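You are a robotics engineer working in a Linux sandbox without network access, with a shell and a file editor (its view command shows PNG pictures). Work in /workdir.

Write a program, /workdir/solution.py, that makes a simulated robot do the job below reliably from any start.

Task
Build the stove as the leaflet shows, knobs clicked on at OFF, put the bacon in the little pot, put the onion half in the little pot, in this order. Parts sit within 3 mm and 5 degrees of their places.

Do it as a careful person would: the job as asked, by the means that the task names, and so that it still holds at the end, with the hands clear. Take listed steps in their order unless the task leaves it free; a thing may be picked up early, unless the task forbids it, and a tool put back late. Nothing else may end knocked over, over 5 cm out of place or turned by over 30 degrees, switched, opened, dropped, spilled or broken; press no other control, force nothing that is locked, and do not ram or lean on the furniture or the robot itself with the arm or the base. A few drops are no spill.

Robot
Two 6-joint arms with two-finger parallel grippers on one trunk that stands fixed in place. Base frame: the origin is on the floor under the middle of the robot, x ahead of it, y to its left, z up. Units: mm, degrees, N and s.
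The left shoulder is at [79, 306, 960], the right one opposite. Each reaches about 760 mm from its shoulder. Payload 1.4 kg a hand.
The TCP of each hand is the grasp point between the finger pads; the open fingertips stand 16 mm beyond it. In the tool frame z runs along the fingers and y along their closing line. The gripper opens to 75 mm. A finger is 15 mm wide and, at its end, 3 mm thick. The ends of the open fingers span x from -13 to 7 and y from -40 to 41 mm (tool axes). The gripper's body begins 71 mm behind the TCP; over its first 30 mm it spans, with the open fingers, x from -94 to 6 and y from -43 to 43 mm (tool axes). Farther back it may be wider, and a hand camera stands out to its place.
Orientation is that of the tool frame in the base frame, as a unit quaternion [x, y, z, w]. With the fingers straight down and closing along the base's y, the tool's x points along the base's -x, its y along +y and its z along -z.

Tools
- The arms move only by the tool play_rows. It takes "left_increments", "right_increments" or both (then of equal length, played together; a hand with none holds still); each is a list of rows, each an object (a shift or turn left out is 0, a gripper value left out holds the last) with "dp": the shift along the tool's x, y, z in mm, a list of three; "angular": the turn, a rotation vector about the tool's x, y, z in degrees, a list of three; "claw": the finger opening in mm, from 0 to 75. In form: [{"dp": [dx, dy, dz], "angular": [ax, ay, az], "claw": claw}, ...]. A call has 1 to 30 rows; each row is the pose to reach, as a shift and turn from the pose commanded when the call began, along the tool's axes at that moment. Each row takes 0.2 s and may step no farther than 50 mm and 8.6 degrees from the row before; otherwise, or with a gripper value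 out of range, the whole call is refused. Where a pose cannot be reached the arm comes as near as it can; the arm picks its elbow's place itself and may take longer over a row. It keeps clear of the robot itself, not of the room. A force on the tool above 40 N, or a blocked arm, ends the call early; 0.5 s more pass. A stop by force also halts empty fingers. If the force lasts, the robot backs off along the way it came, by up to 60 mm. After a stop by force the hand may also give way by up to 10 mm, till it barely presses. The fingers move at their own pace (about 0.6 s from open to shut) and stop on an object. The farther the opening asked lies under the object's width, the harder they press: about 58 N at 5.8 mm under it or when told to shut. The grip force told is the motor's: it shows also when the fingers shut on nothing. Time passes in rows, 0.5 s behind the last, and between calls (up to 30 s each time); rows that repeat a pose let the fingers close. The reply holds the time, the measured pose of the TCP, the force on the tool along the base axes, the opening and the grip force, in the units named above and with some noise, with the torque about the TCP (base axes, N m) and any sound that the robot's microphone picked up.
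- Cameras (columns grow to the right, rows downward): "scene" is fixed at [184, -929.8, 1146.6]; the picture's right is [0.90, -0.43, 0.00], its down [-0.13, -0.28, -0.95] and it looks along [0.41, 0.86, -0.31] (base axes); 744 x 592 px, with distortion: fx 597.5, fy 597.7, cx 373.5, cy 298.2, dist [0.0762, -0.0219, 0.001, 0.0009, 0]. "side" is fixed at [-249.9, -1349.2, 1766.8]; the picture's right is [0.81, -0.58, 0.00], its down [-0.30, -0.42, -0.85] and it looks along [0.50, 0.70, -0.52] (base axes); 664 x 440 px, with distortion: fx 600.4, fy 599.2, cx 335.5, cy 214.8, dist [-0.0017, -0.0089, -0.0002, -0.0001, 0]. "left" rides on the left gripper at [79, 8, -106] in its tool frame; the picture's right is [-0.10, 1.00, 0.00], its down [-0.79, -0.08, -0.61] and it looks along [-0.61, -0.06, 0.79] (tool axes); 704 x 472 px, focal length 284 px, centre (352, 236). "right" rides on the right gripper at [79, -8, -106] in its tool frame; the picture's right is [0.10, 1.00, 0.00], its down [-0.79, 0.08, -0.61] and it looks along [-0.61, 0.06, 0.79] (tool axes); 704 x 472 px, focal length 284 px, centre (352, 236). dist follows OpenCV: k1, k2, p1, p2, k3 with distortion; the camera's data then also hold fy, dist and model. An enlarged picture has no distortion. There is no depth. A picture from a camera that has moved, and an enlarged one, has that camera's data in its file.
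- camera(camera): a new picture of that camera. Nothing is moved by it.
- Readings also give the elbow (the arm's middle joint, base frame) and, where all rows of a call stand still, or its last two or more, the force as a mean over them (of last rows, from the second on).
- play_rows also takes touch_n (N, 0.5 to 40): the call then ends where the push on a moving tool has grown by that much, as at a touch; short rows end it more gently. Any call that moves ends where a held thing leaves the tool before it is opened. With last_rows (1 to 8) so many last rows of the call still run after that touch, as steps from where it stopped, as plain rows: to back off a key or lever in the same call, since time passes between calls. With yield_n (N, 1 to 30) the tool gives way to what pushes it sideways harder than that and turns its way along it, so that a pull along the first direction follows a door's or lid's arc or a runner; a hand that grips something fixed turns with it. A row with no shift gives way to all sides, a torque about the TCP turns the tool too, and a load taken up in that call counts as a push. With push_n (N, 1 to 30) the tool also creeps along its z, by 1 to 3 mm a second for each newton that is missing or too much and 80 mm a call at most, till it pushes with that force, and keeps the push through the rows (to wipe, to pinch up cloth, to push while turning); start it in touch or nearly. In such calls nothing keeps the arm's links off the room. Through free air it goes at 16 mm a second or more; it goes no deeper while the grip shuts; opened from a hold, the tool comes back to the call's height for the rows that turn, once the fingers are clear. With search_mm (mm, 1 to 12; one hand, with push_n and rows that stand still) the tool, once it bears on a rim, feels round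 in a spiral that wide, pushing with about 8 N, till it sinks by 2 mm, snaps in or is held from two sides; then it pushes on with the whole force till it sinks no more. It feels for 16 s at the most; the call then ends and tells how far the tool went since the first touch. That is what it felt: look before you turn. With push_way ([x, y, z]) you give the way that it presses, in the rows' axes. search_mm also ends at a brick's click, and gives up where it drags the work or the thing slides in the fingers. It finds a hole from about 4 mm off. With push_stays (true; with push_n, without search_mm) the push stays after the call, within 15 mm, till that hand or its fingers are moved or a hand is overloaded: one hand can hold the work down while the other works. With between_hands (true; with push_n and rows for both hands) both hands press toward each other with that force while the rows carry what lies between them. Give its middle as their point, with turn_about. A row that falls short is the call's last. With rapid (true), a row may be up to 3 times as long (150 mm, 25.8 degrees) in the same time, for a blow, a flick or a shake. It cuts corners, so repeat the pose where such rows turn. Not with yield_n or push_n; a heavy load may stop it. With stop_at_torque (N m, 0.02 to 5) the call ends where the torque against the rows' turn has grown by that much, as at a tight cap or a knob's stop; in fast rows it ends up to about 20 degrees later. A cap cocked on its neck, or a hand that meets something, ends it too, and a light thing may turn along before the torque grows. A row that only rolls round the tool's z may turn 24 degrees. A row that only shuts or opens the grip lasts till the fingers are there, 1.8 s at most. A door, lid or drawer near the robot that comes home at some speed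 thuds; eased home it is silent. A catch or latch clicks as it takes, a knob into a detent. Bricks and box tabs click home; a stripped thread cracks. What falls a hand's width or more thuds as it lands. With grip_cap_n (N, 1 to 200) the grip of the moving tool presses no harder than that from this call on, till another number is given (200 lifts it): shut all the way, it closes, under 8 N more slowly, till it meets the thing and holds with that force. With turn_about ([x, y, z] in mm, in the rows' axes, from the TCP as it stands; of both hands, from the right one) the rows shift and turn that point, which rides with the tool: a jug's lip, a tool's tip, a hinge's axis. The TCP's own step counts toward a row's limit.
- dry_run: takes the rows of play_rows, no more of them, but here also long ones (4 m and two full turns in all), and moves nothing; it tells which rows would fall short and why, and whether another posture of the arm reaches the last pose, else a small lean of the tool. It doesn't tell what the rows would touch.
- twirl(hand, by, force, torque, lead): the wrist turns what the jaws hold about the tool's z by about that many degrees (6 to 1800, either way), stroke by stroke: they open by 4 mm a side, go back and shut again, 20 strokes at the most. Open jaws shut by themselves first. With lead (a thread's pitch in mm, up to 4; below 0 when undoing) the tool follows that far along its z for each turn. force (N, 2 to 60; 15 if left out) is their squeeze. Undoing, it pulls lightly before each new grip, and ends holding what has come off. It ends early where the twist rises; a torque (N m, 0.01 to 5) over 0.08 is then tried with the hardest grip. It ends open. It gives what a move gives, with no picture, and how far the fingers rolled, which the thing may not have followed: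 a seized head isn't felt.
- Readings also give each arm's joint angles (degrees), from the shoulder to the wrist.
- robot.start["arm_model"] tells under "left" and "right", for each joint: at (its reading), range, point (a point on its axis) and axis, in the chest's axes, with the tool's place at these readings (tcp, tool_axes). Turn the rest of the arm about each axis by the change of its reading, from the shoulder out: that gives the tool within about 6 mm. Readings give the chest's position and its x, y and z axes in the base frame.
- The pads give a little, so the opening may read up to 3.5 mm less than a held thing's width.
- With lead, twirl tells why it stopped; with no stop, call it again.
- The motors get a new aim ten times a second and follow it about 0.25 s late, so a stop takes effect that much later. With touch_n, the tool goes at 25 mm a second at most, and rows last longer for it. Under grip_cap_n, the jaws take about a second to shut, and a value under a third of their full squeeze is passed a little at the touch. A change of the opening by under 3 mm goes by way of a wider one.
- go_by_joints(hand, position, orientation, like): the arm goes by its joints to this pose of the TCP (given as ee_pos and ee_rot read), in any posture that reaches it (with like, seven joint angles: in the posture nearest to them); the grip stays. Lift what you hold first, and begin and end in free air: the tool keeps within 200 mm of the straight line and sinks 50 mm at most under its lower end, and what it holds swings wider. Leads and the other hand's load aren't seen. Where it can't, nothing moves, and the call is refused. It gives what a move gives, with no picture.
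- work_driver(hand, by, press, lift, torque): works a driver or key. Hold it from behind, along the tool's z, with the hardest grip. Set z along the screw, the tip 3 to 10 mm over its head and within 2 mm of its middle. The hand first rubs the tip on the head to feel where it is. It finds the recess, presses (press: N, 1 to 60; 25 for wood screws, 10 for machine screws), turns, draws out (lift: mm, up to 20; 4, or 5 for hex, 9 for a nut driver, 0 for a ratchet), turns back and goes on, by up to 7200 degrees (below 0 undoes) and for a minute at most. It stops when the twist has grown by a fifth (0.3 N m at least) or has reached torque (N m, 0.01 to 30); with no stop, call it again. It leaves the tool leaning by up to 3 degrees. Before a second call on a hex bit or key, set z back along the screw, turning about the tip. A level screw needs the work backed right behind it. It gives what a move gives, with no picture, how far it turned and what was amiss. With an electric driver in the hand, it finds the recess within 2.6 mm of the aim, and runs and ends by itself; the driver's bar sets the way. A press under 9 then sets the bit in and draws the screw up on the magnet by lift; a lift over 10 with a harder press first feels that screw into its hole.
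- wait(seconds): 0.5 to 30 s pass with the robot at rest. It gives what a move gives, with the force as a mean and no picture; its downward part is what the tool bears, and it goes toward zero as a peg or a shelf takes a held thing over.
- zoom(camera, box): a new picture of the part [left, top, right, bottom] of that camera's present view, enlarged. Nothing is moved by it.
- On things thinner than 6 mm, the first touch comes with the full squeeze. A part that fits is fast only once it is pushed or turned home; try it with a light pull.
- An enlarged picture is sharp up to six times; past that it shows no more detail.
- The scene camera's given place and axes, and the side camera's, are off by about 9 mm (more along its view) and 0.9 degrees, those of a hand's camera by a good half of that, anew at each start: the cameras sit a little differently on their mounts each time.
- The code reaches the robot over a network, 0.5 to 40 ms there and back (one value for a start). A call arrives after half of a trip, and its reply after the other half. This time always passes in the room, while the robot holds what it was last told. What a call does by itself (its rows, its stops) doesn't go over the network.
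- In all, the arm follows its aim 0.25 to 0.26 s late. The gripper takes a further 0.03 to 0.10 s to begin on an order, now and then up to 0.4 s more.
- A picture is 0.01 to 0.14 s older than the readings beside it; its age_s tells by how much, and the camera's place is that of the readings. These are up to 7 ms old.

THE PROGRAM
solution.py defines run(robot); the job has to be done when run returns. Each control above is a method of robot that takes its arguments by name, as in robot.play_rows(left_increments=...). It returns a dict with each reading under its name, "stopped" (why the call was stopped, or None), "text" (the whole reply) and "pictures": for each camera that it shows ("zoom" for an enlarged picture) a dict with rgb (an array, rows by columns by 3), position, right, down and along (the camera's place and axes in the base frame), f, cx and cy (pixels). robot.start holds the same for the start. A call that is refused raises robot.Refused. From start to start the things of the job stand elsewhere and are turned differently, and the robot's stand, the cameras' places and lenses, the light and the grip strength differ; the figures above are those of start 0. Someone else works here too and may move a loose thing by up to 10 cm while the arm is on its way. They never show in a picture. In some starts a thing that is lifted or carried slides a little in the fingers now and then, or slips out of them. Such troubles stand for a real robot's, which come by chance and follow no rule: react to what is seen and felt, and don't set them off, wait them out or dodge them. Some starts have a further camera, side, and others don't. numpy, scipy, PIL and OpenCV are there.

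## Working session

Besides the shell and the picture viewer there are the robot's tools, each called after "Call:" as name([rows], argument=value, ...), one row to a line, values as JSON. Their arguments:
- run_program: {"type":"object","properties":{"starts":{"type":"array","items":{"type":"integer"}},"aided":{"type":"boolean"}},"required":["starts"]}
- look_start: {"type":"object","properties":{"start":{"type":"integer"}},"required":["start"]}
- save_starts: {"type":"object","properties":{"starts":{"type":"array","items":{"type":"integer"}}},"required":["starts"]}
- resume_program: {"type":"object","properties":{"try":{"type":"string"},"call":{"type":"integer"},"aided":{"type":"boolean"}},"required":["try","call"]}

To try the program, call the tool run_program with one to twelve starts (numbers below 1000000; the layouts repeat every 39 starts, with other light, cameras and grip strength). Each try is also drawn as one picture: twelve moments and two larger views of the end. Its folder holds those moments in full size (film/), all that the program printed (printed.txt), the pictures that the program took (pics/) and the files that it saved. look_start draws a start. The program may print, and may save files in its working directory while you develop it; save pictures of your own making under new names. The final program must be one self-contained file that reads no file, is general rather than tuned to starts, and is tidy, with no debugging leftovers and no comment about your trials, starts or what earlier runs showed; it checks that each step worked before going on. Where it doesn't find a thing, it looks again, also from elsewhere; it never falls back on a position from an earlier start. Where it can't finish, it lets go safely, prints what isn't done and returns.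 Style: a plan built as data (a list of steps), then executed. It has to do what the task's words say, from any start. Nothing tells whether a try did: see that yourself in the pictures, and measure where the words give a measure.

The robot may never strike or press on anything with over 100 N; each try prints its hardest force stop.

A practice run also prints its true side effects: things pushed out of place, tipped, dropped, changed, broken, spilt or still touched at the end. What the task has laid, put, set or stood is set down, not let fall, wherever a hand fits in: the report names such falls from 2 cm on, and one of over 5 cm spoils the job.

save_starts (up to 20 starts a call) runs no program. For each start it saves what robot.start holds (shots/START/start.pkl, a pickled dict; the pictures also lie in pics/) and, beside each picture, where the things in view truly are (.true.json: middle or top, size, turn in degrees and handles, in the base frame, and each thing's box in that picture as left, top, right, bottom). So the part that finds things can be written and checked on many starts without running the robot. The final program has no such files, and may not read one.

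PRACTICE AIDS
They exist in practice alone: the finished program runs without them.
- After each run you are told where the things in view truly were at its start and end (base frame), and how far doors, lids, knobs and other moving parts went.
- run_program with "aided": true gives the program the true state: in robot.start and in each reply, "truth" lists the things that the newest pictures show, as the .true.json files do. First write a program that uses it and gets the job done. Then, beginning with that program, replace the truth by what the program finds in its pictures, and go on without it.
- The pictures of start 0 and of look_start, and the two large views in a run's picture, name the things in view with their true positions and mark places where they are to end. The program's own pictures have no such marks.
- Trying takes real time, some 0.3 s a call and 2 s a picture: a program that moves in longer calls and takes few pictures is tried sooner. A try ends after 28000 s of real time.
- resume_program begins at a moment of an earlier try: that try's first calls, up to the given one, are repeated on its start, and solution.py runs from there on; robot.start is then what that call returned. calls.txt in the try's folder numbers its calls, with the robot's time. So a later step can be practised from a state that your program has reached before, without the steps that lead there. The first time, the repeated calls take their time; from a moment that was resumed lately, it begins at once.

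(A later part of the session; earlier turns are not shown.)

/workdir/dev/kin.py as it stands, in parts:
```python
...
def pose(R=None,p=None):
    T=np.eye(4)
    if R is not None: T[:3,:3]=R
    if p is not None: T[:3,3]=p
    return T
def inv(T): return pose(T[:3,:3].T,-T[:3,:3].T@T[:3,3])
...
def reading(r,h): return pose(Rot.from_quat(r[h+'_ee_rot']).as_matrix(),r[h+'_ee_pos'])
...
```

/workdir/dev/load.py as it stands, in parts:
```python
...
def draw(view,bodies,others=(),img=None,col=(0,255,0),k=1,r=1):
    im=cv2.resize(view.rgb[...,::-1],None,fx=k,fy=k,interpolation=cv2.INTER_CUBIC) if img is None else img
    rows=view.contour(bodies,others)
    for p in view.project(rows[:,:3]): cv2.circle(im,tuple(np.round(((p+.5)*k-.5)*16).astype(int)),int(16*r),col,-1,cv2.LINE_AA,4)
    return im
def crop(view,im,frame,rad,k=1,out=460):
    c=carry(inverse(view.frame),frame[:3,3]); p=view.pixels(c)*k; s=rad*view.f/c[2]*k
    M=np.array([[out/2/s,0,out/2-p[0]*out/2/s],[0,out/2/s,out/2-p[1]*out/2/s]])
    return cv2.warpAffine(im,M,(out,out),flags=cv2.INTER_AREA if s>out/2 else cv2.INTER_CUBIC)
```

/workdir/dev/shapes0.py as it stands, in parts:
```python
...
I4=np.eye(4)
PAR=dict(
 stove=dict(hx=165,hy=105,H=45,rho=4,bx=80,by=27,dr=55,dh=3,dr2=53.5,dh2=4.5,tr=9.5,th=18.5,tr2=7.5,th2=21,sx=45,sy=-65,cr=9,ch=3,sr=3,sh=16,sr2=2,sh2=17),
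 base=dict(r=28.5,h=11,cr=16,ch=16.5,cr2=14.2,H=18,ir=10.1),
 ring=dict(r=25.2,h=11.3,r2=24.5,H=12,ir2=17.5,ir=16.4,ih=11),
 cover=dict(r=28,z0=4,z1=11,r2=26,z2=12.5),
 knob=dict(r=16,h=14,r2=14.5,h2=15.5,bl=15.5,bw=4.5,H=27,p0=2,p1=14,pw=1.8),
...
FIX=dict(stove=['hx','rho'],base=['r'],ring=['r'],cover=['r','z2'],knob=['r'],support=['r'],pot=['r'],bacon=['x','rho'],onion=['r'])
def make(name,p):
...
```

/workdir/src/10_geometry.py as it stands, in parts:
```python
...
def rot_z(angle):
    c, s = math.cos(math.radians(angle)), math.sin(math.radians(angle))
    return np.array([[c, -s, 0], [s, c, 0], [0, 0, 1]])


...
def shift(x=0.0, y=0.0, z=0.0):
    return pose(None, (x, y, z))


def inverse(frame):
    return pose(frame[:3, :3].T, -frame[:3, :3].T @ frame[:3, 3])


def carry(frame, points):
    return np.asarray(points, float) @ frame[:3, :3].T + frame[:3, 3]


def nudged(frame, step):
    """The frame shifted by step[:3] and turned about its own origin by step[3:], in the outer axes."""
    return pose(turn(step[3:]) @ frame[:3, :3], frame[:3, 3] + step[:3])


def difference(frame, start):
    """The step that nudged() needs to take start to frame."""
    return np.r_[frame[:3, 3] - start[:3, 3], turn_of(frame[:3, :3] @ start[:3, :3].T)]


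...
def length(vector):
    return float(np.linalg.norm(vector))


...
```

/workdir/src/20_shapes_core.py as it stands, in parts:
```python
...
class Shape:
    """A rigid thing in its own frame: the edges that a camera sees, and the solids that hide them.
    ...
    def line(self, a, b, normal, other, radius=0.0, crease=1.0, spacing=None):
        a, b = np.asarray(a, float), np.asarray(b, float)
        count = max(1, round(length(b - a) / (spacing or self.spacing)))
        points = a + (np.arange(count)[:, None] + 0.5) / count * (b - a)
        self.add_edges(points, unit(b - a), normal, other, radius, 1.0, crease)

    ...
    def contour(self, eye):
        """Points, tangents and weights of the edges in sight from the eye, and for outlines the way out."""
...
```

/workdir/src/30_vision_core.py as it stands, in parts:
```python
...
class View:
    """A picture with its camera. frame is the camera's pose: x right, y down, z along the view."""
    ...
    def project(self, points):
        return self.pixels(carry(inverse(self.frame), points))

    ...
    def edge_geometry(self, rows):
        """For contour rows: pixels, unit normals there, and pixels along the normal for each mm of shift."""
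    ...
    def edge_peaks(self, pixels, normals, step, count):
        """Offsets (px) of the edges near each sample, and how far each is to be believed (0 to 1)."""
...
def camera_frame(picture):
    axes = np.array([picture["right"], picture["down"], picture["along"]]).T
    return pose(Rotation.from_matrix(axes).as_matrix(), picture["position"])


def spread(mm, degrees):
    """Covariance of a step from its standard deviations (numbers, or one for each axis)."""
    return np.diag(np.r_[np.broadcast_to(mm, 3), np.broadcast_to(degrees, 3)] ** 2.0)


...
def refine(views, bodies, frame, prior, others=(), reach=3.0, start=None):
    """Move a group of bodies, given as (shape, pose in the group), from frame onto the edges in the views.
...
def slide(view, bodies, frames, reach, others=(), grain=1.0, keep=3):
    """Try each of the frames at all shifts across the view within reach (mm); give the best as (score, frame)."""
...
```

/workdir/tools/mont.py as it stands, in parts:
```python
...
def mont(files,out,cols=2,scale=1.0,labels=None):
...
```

View /workdir/view/a.png

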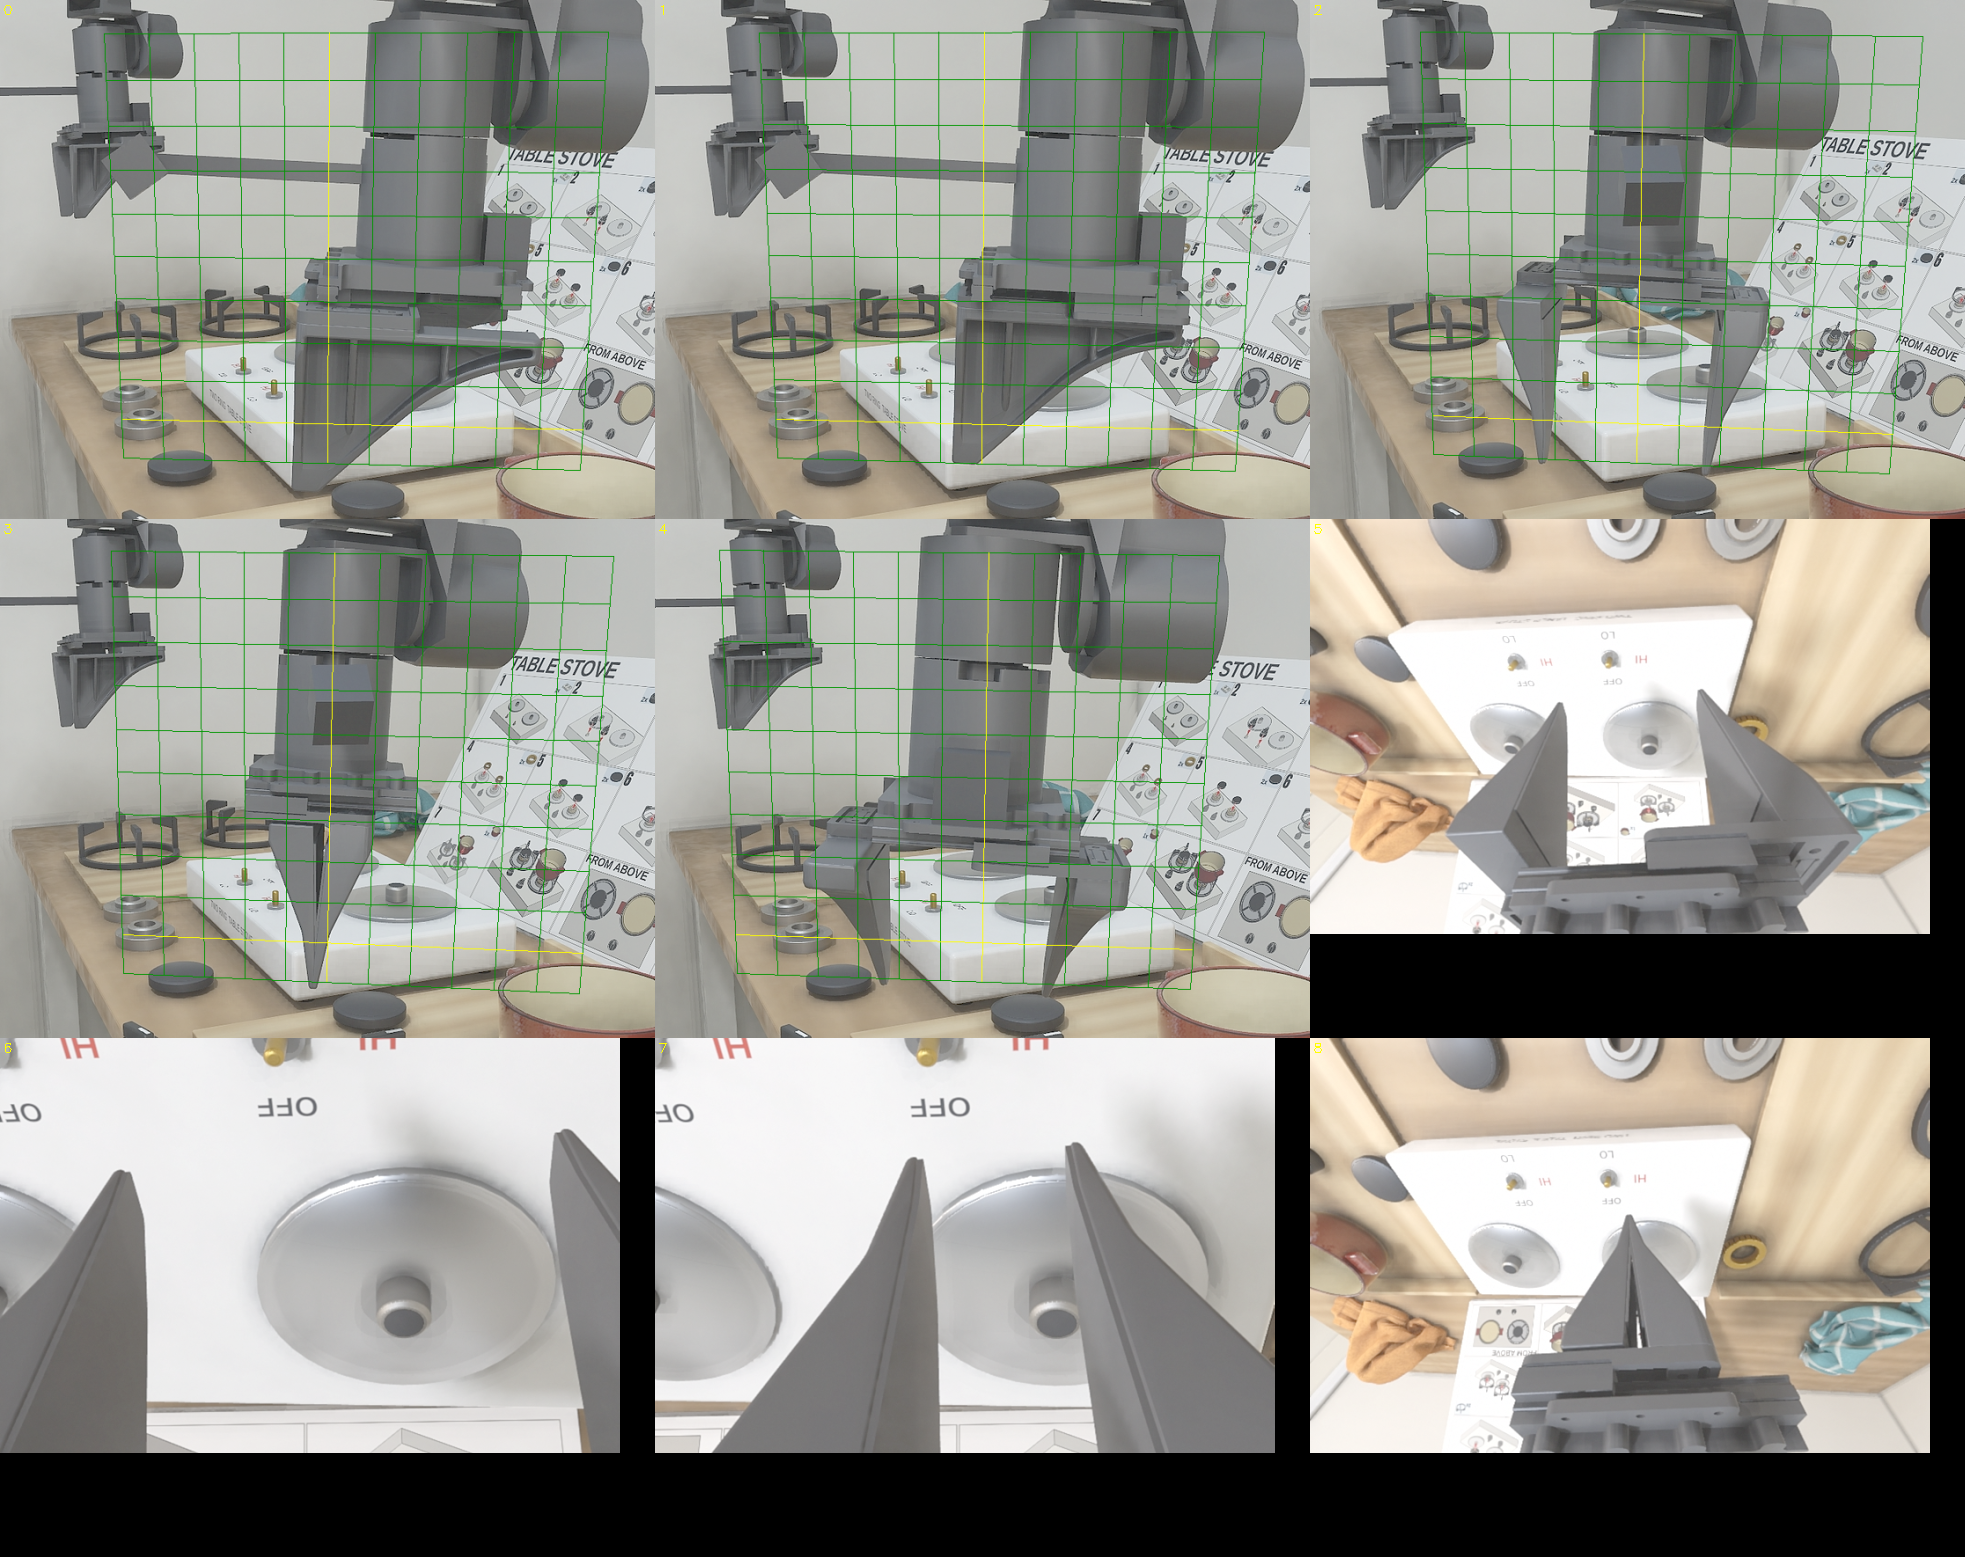

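```bash
cd /workdir; cat >> dev/shapes0.py <<'E'
PAR['stove']['sy']=-75
PAR['finger']=dict(ax=6,az=16,by=3,cx=6,cy=7,cz=-12,dx=6,dy=21,dz=-52,ex=-6,fx=-45,fy=0.5,fz=-25)
FIX['finger']=[]
def finger(p,w):
    s=Shape(1.5)
    for k in(-1,1):
        P=lambda x,y,z:np.array([x,k*(w/2+y),z])
        A=P(p['ax'],0,p['az']);B=P(p['ax'],p['by'],p['az']);C=P(p['cx'],p['cy'],p['cz']);D=P(p['dx'],p['dy'],p['dz']);E=P(p['ex'],0,p['az']);F=P(p['fx'],p['fy'],p['fz'])
        n=(1,0,-1)
        s.line(A,B,n,n,spacing=.7);s.line(B,C,n,n);s.line(C,D,n,n)
        if w>40: s.line(A,E,n,n);s.line(E,F,n,n)
    return s
def blind_of(view,tool,w,grow=2.5):
    m=np.zeros(view.rgb.shape[:2],np.uint8)
    hulls=[[(x,y,z) for x in(-95,9) for y in(-62,62) for z in(-57,-100)]]
    for k in(-1,1):
        for pts in([(6,0,16),(6,3,16),(-6,0,16),(6,7,-12),(6,0,-12),(-33,0,-12)],[(6,7,-12),(6,0,-12),(-33,0,-12),(6,22,-52),(6,0,-60),(6,22,-70),(-95,0,-52),(-95,0,-60)]):
            hulls.append([(x,k*(w/2+y),z) for x,y,z in pts])
    for h in hulls: cv2.fillConvexPoly(m,cv2.convexHull(np.clip(view.project(carry(tool,h)),-20000,20000).astype(np.int32)),1)
    return (cv2.distanceTransform(1-m,cv2.DIST_L2,3)<grow*view.f/130).astype(np.uint8)
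E
cat > dev/ba.py <<'E'
from scipy.spatial import cKDTree
def ba(items,par,fix,widths=(1.5,1,.7,.5,.35,.25,.25,.2,.2),psig=3,verbose=True):
    """items: dict(views,build(par)->bodies,frame,frame0,prior[,others]); par: dict, updated"""
    keys=[k for k in par if k not in fix]; p0=dict(par); nk=len(keys)
    for width in widths:
        data=[]
        cache={}
        for it in items:
            ck=it.get('key',0)
            if ck not in cache: cache[ck]=[it['build'](par)]+[it['build'](dict(par,**{k:par[k]+.01})) for k in keys]
            Bs=cache[ck]; F=it['frame']; D=[]
            for v in it['views']:
                rows=v.contour([(s,F@i) for s,i in Bs[0]],it.get('others',()))
                if len(rows)<8: continue
                pix,nrm,rate=v.edge_geometry(rows); sc=np.median(np.linalg.norm(rate,axis=1)); sig=max(width*sc,.7); step=max(1,min(sig/2,.5*sc))
                off,bel=v.edge_peaks(pix,nrm,step,int(3*sig/step)+2)
                J=[rate,np.radians(np.cross(rows[:,:3]-F[:3,3],rate))]
                for B in Bs[1:]:
                    r2=v.contour([(s,F@i) for s,i in B]); d,ix=cKDTree(r2[:,:3]).query(rows[:,:3])
                    J.append((((r2[ix,:3]-rows[:,:3])*rate).sum(1)/.01*(d<.05))[:,None])
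                D.append((np.hstack(J)/sig,off/sig,bel,rows[:,9]))
            data.append(D)
        n=len(items)*6+nk; x=np.zeros(n)
        for _ in range(8):
            A=np.zeros((n,n));b=np.zeros(n)
            A[-nk:,-nk:]+=np.eye(nk)/psig**2; b[-nk:]-=np.array([par[k]-p0[k] for k in keys])/psig**2
            for i,(it,D) in enumerate(zip(items,data)):
                ix=np.r_[np.arange(6)+6*i,np.arange(n-nk,n)]; K=np.linalg.inv(it['prior'])
                A[6*i:6*i+6,6*i:6*i+6]+=K; b[6*i:6*i+6]-=K@difference(it['frame'],it['frame0']); m=c=0
                for J,off,bel,w in D:
                    near=bel*np.exp(-.5*(off-(J@x[ix])[:,None])**2);tot=near.sum(1);tr=w*tot/(tot+.25)*.5
                    A[np.ix_(ix,ix)]+=(J.T*tr)@J; b[ix]+=J.T@(tr*(near*off).sum(1)/(tot+1e-9)); m+=w@near.max(1); c+=w.sum()
                it['score']=m/max(c,1)
            x=np.linalg.solve(A,b)
        for i,it in enumerate(items): it['frame']=nudged(it['frame'],x[6*i:6*i+6])
        for k,d in zip(keys,x[-nk:]): par[k]=float(par[k]+d)
    sd=np.sqrt(np.diag(np.linalg.inv(A))[-nk:])
    if verbose: print(' '.join(f'{k}={par[k]:.2f}({s:.2f})' for k,s in zip(keys,sd)),'\n scores',np.array([it['score'] for it in items]))
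E
cat > dev/t_fing.py <<'E'
for f in('load','shapes0','ba'): exec(open(f'/workdir/dev/{f}.py').read())
import kin
log,pics,start=pickle.load(open('runs/007_start14/log.pkl','rb'))
par=dict(PAR['finger']); items=[]
def item(ps,h,reads,key):
    T=kin.reading(reads[0],h); M=inverse(T)@camera_frame(ps[0])
    return M
its=[]
for s in range(20):
    d=pickle.load(open(f'shots/{s}/start.pkl','rb'))
    for h in('left','right'):
        p=d['pictures'][h]; M=inverse(kin.reading(d,h))@camera_frame(p); v=View(p,M); w=d[h+'_width']
        S=finger(par,w); fr=[pose(None,M[:3,2]*k) for k in(-9,-6,-3,0,3,6,9)]
        c=slide(v,[(S,I4)],fr,12,grain=.5,keep=4)
        f=max((refine([v],[(S,I4)],I4,spread(4,.5),reach=1.5,start=x[1]) for x in c),key=lambda f:f.score)
        its.append(dict(views=[v],build=lambda p:[(finger(p,75),I4)],frame=f.frame,frame0=I4,prior=spread(3,.4),key=75,h=h))
ba(its,par,['ax','az'])
D=np.array([difference(i['frame'],I4) for i in its]); print(D[::2].mean(0),D[1::2].mean(0),D.std(0),np.abs(D).max(0))
pickle.dump(par,open('dev/finger.pkl','wb'))
o=np.argsort([i['score'] for i in its])
ims=[]
for k in list(o[:4])+list(o[-2:]):
    i=its[k]; v=i['views'][0]; im=draw(v,[(finger(par,75),i['frame'])],k=2,r=.7); b=cv2.resize(blind_of(v,i['frame'],75),None,fx=2,fy=2); im[cv2.morphologyEx(b,cv2.MORPH_GRADIENT,np.ones((2,2)))>0]=(0,0,255); ims.append(im[340:800,240:1200])
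mont(ims,'view/a.png',2,1)
E
python3 dev/t_fing.py
```

```text
by=2.57(0.05) cx=5.58(0.36) cy=7.61(0.23) cz=-10.03(0.51) dx=6.59(0.62) dy=23.53(1.25) dz=-51.00(2.80) ex=-6.84(0.14) fx=-43.46(2.03) fy=1.74(0.21) fz=-26.28(2.31) 
 scores [0.85 0.87 0.76 0.92 0.86 0.89 0.87 0.87 0.81 0.88 0.84 0.9  0.84 0.94 0.82 0.9  0.91 0.85 0.9  0.9  0.88 0.87 0.89 0.92 0.8  0.92 0.87 0.87 0.85 0.89 0.85 0.89 0.8  0.93 0.87 0.86 0.91 0.91 0.87
 0.87]
[ 0.41  0.04 -0.18  0.11 -0.06 -0.04] [ 0.94 -0.34 -1.27 -0.01  0.04  0.06] [5.02 3.8  4.57 0.34 0.24 0.22] [11.38 11.32 10.25  0.7   0.59  0.48]
```

View /workdir/view/a.png

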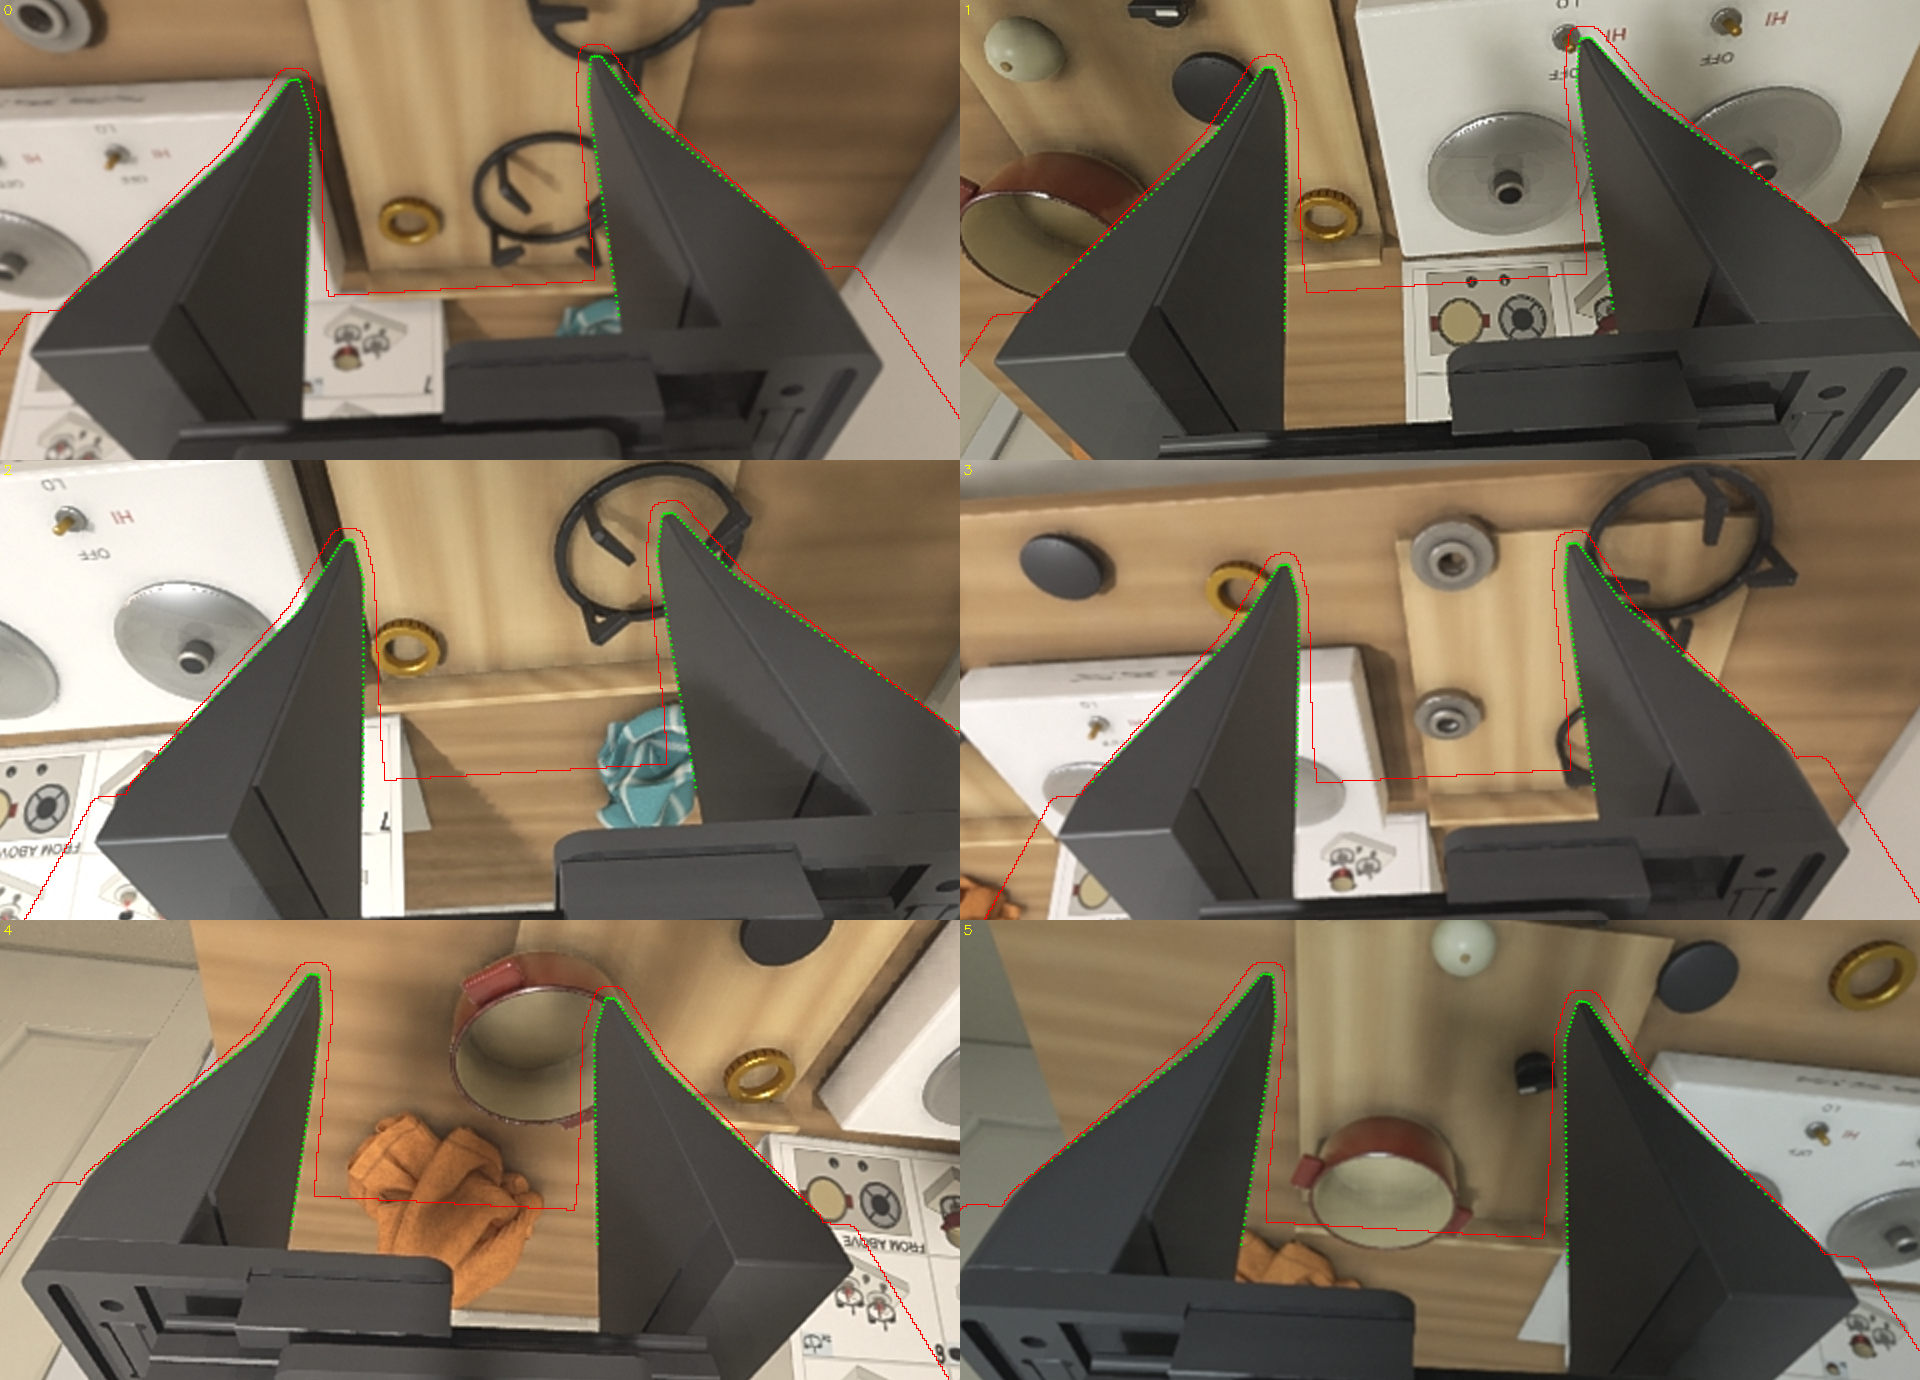

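```bash
cd /workdir; cat >> dev/shapes0.py <<'E'
PAR['finger']=dict(ax=6,az=16,by=2.6,cx=5.6,cy=7.6,cz=-10,dx=6.6,dy=23.5,dz=-51,ex=-6.8,fx=-43.5,fy=1.7,fz=-26.3)
def true_mount(d,h):
    import kin
    p=d['pictures'][h]; M=inverse(kin.reading(d,h))@camera_frame(p); v=View(p,M); S=finger(PAR['finger'],d[h+'_width'])
    c=slide(v,[(S,I4)],[pose(None,M[:3,2]*k) for k in(-12,-9,-6,-3,0,3,6,9,12)],14,grain=.5,keep=4)
    f=max((refine([v],[(S,I4)],I4,spread(5,.4),reach=1.5,start=x[1]) for x in c),key=lambda f:f.score)
    return M,inverse(f.frame)@M
def views_of(pics,start):
    Ms={h:true_mount(start,h) for h in('left','right')}; V=[]
    for p in pics:
        M,Mt=Ms[p['h']]; tool=camera_frame(p)@inverse(M); v=View(p,tool@Mt); v.blind=blind_of(v,tool,p['read'][p['h']+'_width'],2); v.tool=tool; v.tag=p['tag']; v.p=p; V.append(v)
    return V
E
cat > dev/t_ba.py <<'E'
for f in('load','shapes0','ba'): exec(open(f'/workdir/dev/{f}.py').read())
log,pics,start=pickle.load(open('runs/005_start9/log.pkl','rb'))
V=views_of(pics,start); par=PAR['stove']; S=make('stove',par); T0=pose(rot_z(-90),(485,125,790)); its=[]
for v in V:
    if v.tag!='stove': its[-1]['views'].append(v); continue
    c=slide(v,[(S,I4)],[T0],25,grain=2)
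    f=max((refine([v],[(S,I4)],T0,spread(15,4),reach=5,start=x[1]) for x in c),key=lambda f:f.score)
    its.append(dict(views=[v],build=lambda p:[(make('stove',p),I4)],frame=f.frame,frame0=T0,prior=spread(15,4)))
ba(its,par,FIX['stove'],widths=(2,1.5,1,1,.7,.5,.35,.25,.25,.2,.2))
S=make('stove',par); ims=[]
for it in its:
    v=it['views'][0]; Tt=T0@inverse(it['frame'])@v.tool
    print(np.delete(v.p['read']['left_joint angles'],2),'true-read tool',difference(Tt,v.tool))
for k,j in((1,1),(2,1),(6,1),(5,2),(3,2),(7,1)):
    v=its[k]['views'][j]; ims.append(draw(v,[(S,its[k]['frame'])],r=.7))
mont(ims,'view/a.png',3,.93)
log,pics,start=pickle.load(open('runs/006_start9/log.pkl','rb'))
V=views_of(pics,start); tr=[t for t in start['truth'] if 'centre' in t]
names={'base':'alloy','ring':'brass','cover':'black','support':'pan','knob':'stove knob','bacon':'bacon','onion':'onion','pot':'little pot'}
ims=[]
for n,tn in names.items():
    par=PAR[n]; S=make(n,par); its=[]
    for v in V:
        if v.tag!=n: continue
        t=min((t for t in tr if t['name'].startswith(tn) and 'board' not in t['name']),key=lambda t:length(v.project(np.array(t['centre']))-[352,236])+1e4*(carry(inverse(v.frame),t['centre'])[2]<0))
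        T0=pose(rot_z(t['yaw']),(*t['centre'][:2],t['foot_top_z'][0]))
        c=slide(v,[(S,I4)],[T0@pose(rot_z(a)) for a in((0,45,90,180,270) if n in('knob','support') else (0,))],15,grain=1 if n in('pot','support') else .6)
        f=max((refine([v],[(S,I4)],x[1],spread(8,3),reach=2) for x in c),key=lambda f:f.score)
        its.append(dict(views=[v],build=lambda p:[(make(n,p),I4)],frame=f.frame,frame0=f.frame,prior=spread(8,3),T0=T0))
    print(n); ba(its,par,FIX[n],widths=(1.5,1,1,.7,.5,.35,.25,.25,.2,.2)); S=make(n,par)
    for it in its: 
        v=it['views'][0]; print('   ',v.p['h'],difference(it['frame'],it['T0']))
    for it in (its[0],its[-1]) if n not in('onion','bacon') else its[-1:]:
        v=it['views'][0]; ims.append(crop(v,draw(v,[(S,it['frame'])],k=2,r=1),it['frame']@shift(z=25 if n in('pot','support') else 10),{'pot':85,'support':75,'knob':24}.get(n,33),2,480))
mont(ims,'view/b.png',4,1)
pickle.dump(PAR,open('dev/par1.pkl','wb'))
E
python3 dev/t_ba.py
```

```text
hy=104.73(0.05) H=45.00(3.00) bx=82.03(0.03) by=27.99(0.06) dr=54.87(0.02) dh=3.62(0.05) dr2=53.09(0.13) dh2=4.94(0.06) tr=9.90(0.02) th=17.00(0.06) tr2=7.22(0.02) th2=19.18(0.05) sx=44.95(0.05) sy=-76.03(0.06) cr=7.88(0.02) ch=3.01(0.10) sr=2.87(0.03) sh=14.88(0.16) sr2=1.95(1.31) sh2=15.94(1.08) 
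 scores [0.71 0.71 0.74 0.68 0.76 0.72 0.67 0.73 0.73]
[23.9 44.7 59.3 74.8 89.7  3.6] true-read tool [ 0.58  4.48 -0.19 -0.93  1.64  1.12]
[12.5 44.5 65.8 60.9 91.5 11.5] true-read tool [-2.74  1.38 -1.28 -1.44  1.89  0.31]
[28.6 44.8 64.1 51.6 91.4  4.4] true-read tool [-1.61  6.72 -2.93 -0.67  2.05  0.63]
[ 19.6  39.2  76.6  64.6  90.7 -50. ] true-read tool [ 0.01  2.84 -2.3  -1.11  1.64  0.99]
[27.  41.5 69.5 68.2 90.4 76.3] true-read tool [ 0.91  4.79 -0.03 -0.59  1.44  0.89]
[ 19.3  31.5 102.1  23.3  90.2  -0.3] true-read tool [-2.62  2.91 -4.01 -1.03  2.15  0.34]
[11.5 34.5 90.9 23.7 90.5  0.5] true-read tool [-2.28  1.66 -3.53 -1.42  1.58 -0.24]
[28.2 40.3 84.2 18.1 91.4  2.2] true-read tool [-1.17  7.07 -5.87 -0.64  2.31 -0.23]
[ 21.2  49.9  59.6  73.3  98.5 -67.9] true-read tool [ 0.55  2.09 -2.4  -1.4   1.58  1.01]
base
h=10.78(0.12) cr=16.13(0.03) ch=15.69(0.18) cr2=16.27(0.03) H=16.02(0.14) ir=9.83(0.05) 
 scores [0.74 0.69 0.74 0.68]
    left [ 2.05 -0.04  1.01  1.36 -1.55  0.01]
    left [ 1.68  0.62  2.93  0.99 -1.82  0.01]
    left [-0.3   6.83  1.4   2.48 -0.6   0.02]
    left [-0.16  6.08  2.76  2.33 -0.98  0.02]
ring
h=10.63(0.06) r2=25.18(0.02) H=10.46(0.06) ir2=16.66(0.02) ir=16.80(0.03) ih=9.91(0.07) 
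 scores [0.8  0.83 0.81 0.7  0.87 0.81]
    left [-0.79  2.25  4.39  2.12 -1.12  0.02]
    left [ 0.85  4.73  4.81  1.86 -1.59  0.02]
    left [ 1.42  0.02  8.76  2.17 -1.45  0.01]
    left [-4.16  3.64  9.15  2.02 -1.52  0.  ]
    right [-5.21  3.47  4.9   1.53 -1.01  0.  ]
    right [-4.7   5.04  5.07  2.2  -1.4   0.02]
cover
z0=4.49(0.22) z1=11.25(0.27) r2=27.75(0.07) 
 scores [0.81 0.85]
    left [ 1.64 -6.95 -0.9   0.41 -1.14  0.  ]
    left [ 1.64 -7.34  0.69  0.28 -1.75  0.01]
support
ir=55.73(0.05) h=6.69(0.07) p0=55.93(0.05) p1=62.02(0.05) pw=3.22(0.03) H=48.62(0.08) a0=30.77(0.08) az0=42.11(0.11) az1=32.58(0.12) 
 scores [0.66 0.71 0.71]
    left [ -1.17   8.98   3.52  -0.97  -4.34 179.37]
    left [  1.79   3.73   8.95  -1.44  -4.24 179.64]
    left [-2.55  8.21 10.85  2.64 -0.83  0.5 ]
knob
h=13.86(0.10) r2=14.66(0.05) h2=15.63(0.11) bl=15.25(0.06) bw=4.12(0.05) H=26.90(0.11) p0=1.89(0.10) p1=14.24(0.10) pw=1.49(0.03) 
 scores [0.8  0.82 0.8  0.75]
    right [-0.69  5.98 -2.16  0.86 -0.98 -3.55]
    right [ 2.65  5.42  0.05  2.06 -1.3  -3.84]
    right [-1.65  2.72  1.88  1.09  0.83 -5.04]
    right [-0.73  4.98  6.04  3.08  0.95 -3.69]
bacon
y=14.97(0.07) H=27.09(0.27) 
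 scores [0.85 0.9 ]
    right [ 2.2   2.11 -4.52  0.32 -0.96 -3.86]
    right [ 4.84  1.34 -2.35  0.82 -1.69 -3.8 ]
onion
z=4.46(0.39) H=28.22(0.33) nr=3.50(0.07) 
 scores [0.81 0.76]
    right [ 2.24  1.62 -2.27  0.65 -1.59 -0.01]
    right [ 4.67  1.87 -0.14  1.15 -2.22 -0.03]
pot
H=54.92(0.14) ir=60.00(0.08) rb=60.45(0.12) zb=8.23(0.26) hx=79.56(0.12) hy=17.68(0.19) hz0=41.61(0.21) hz1=50.57(0.20) 
 scores [0.69 0.72 0.74]
    right [ 9.23 -1.33 -1.11  1.48 -2.62 -4.02]
    right [ 6.49  3.    1.11  2.18 -0.36 -2.81]
    right [ 9.42  3.27  6.49  3.3  -1.22 -2.65]
```

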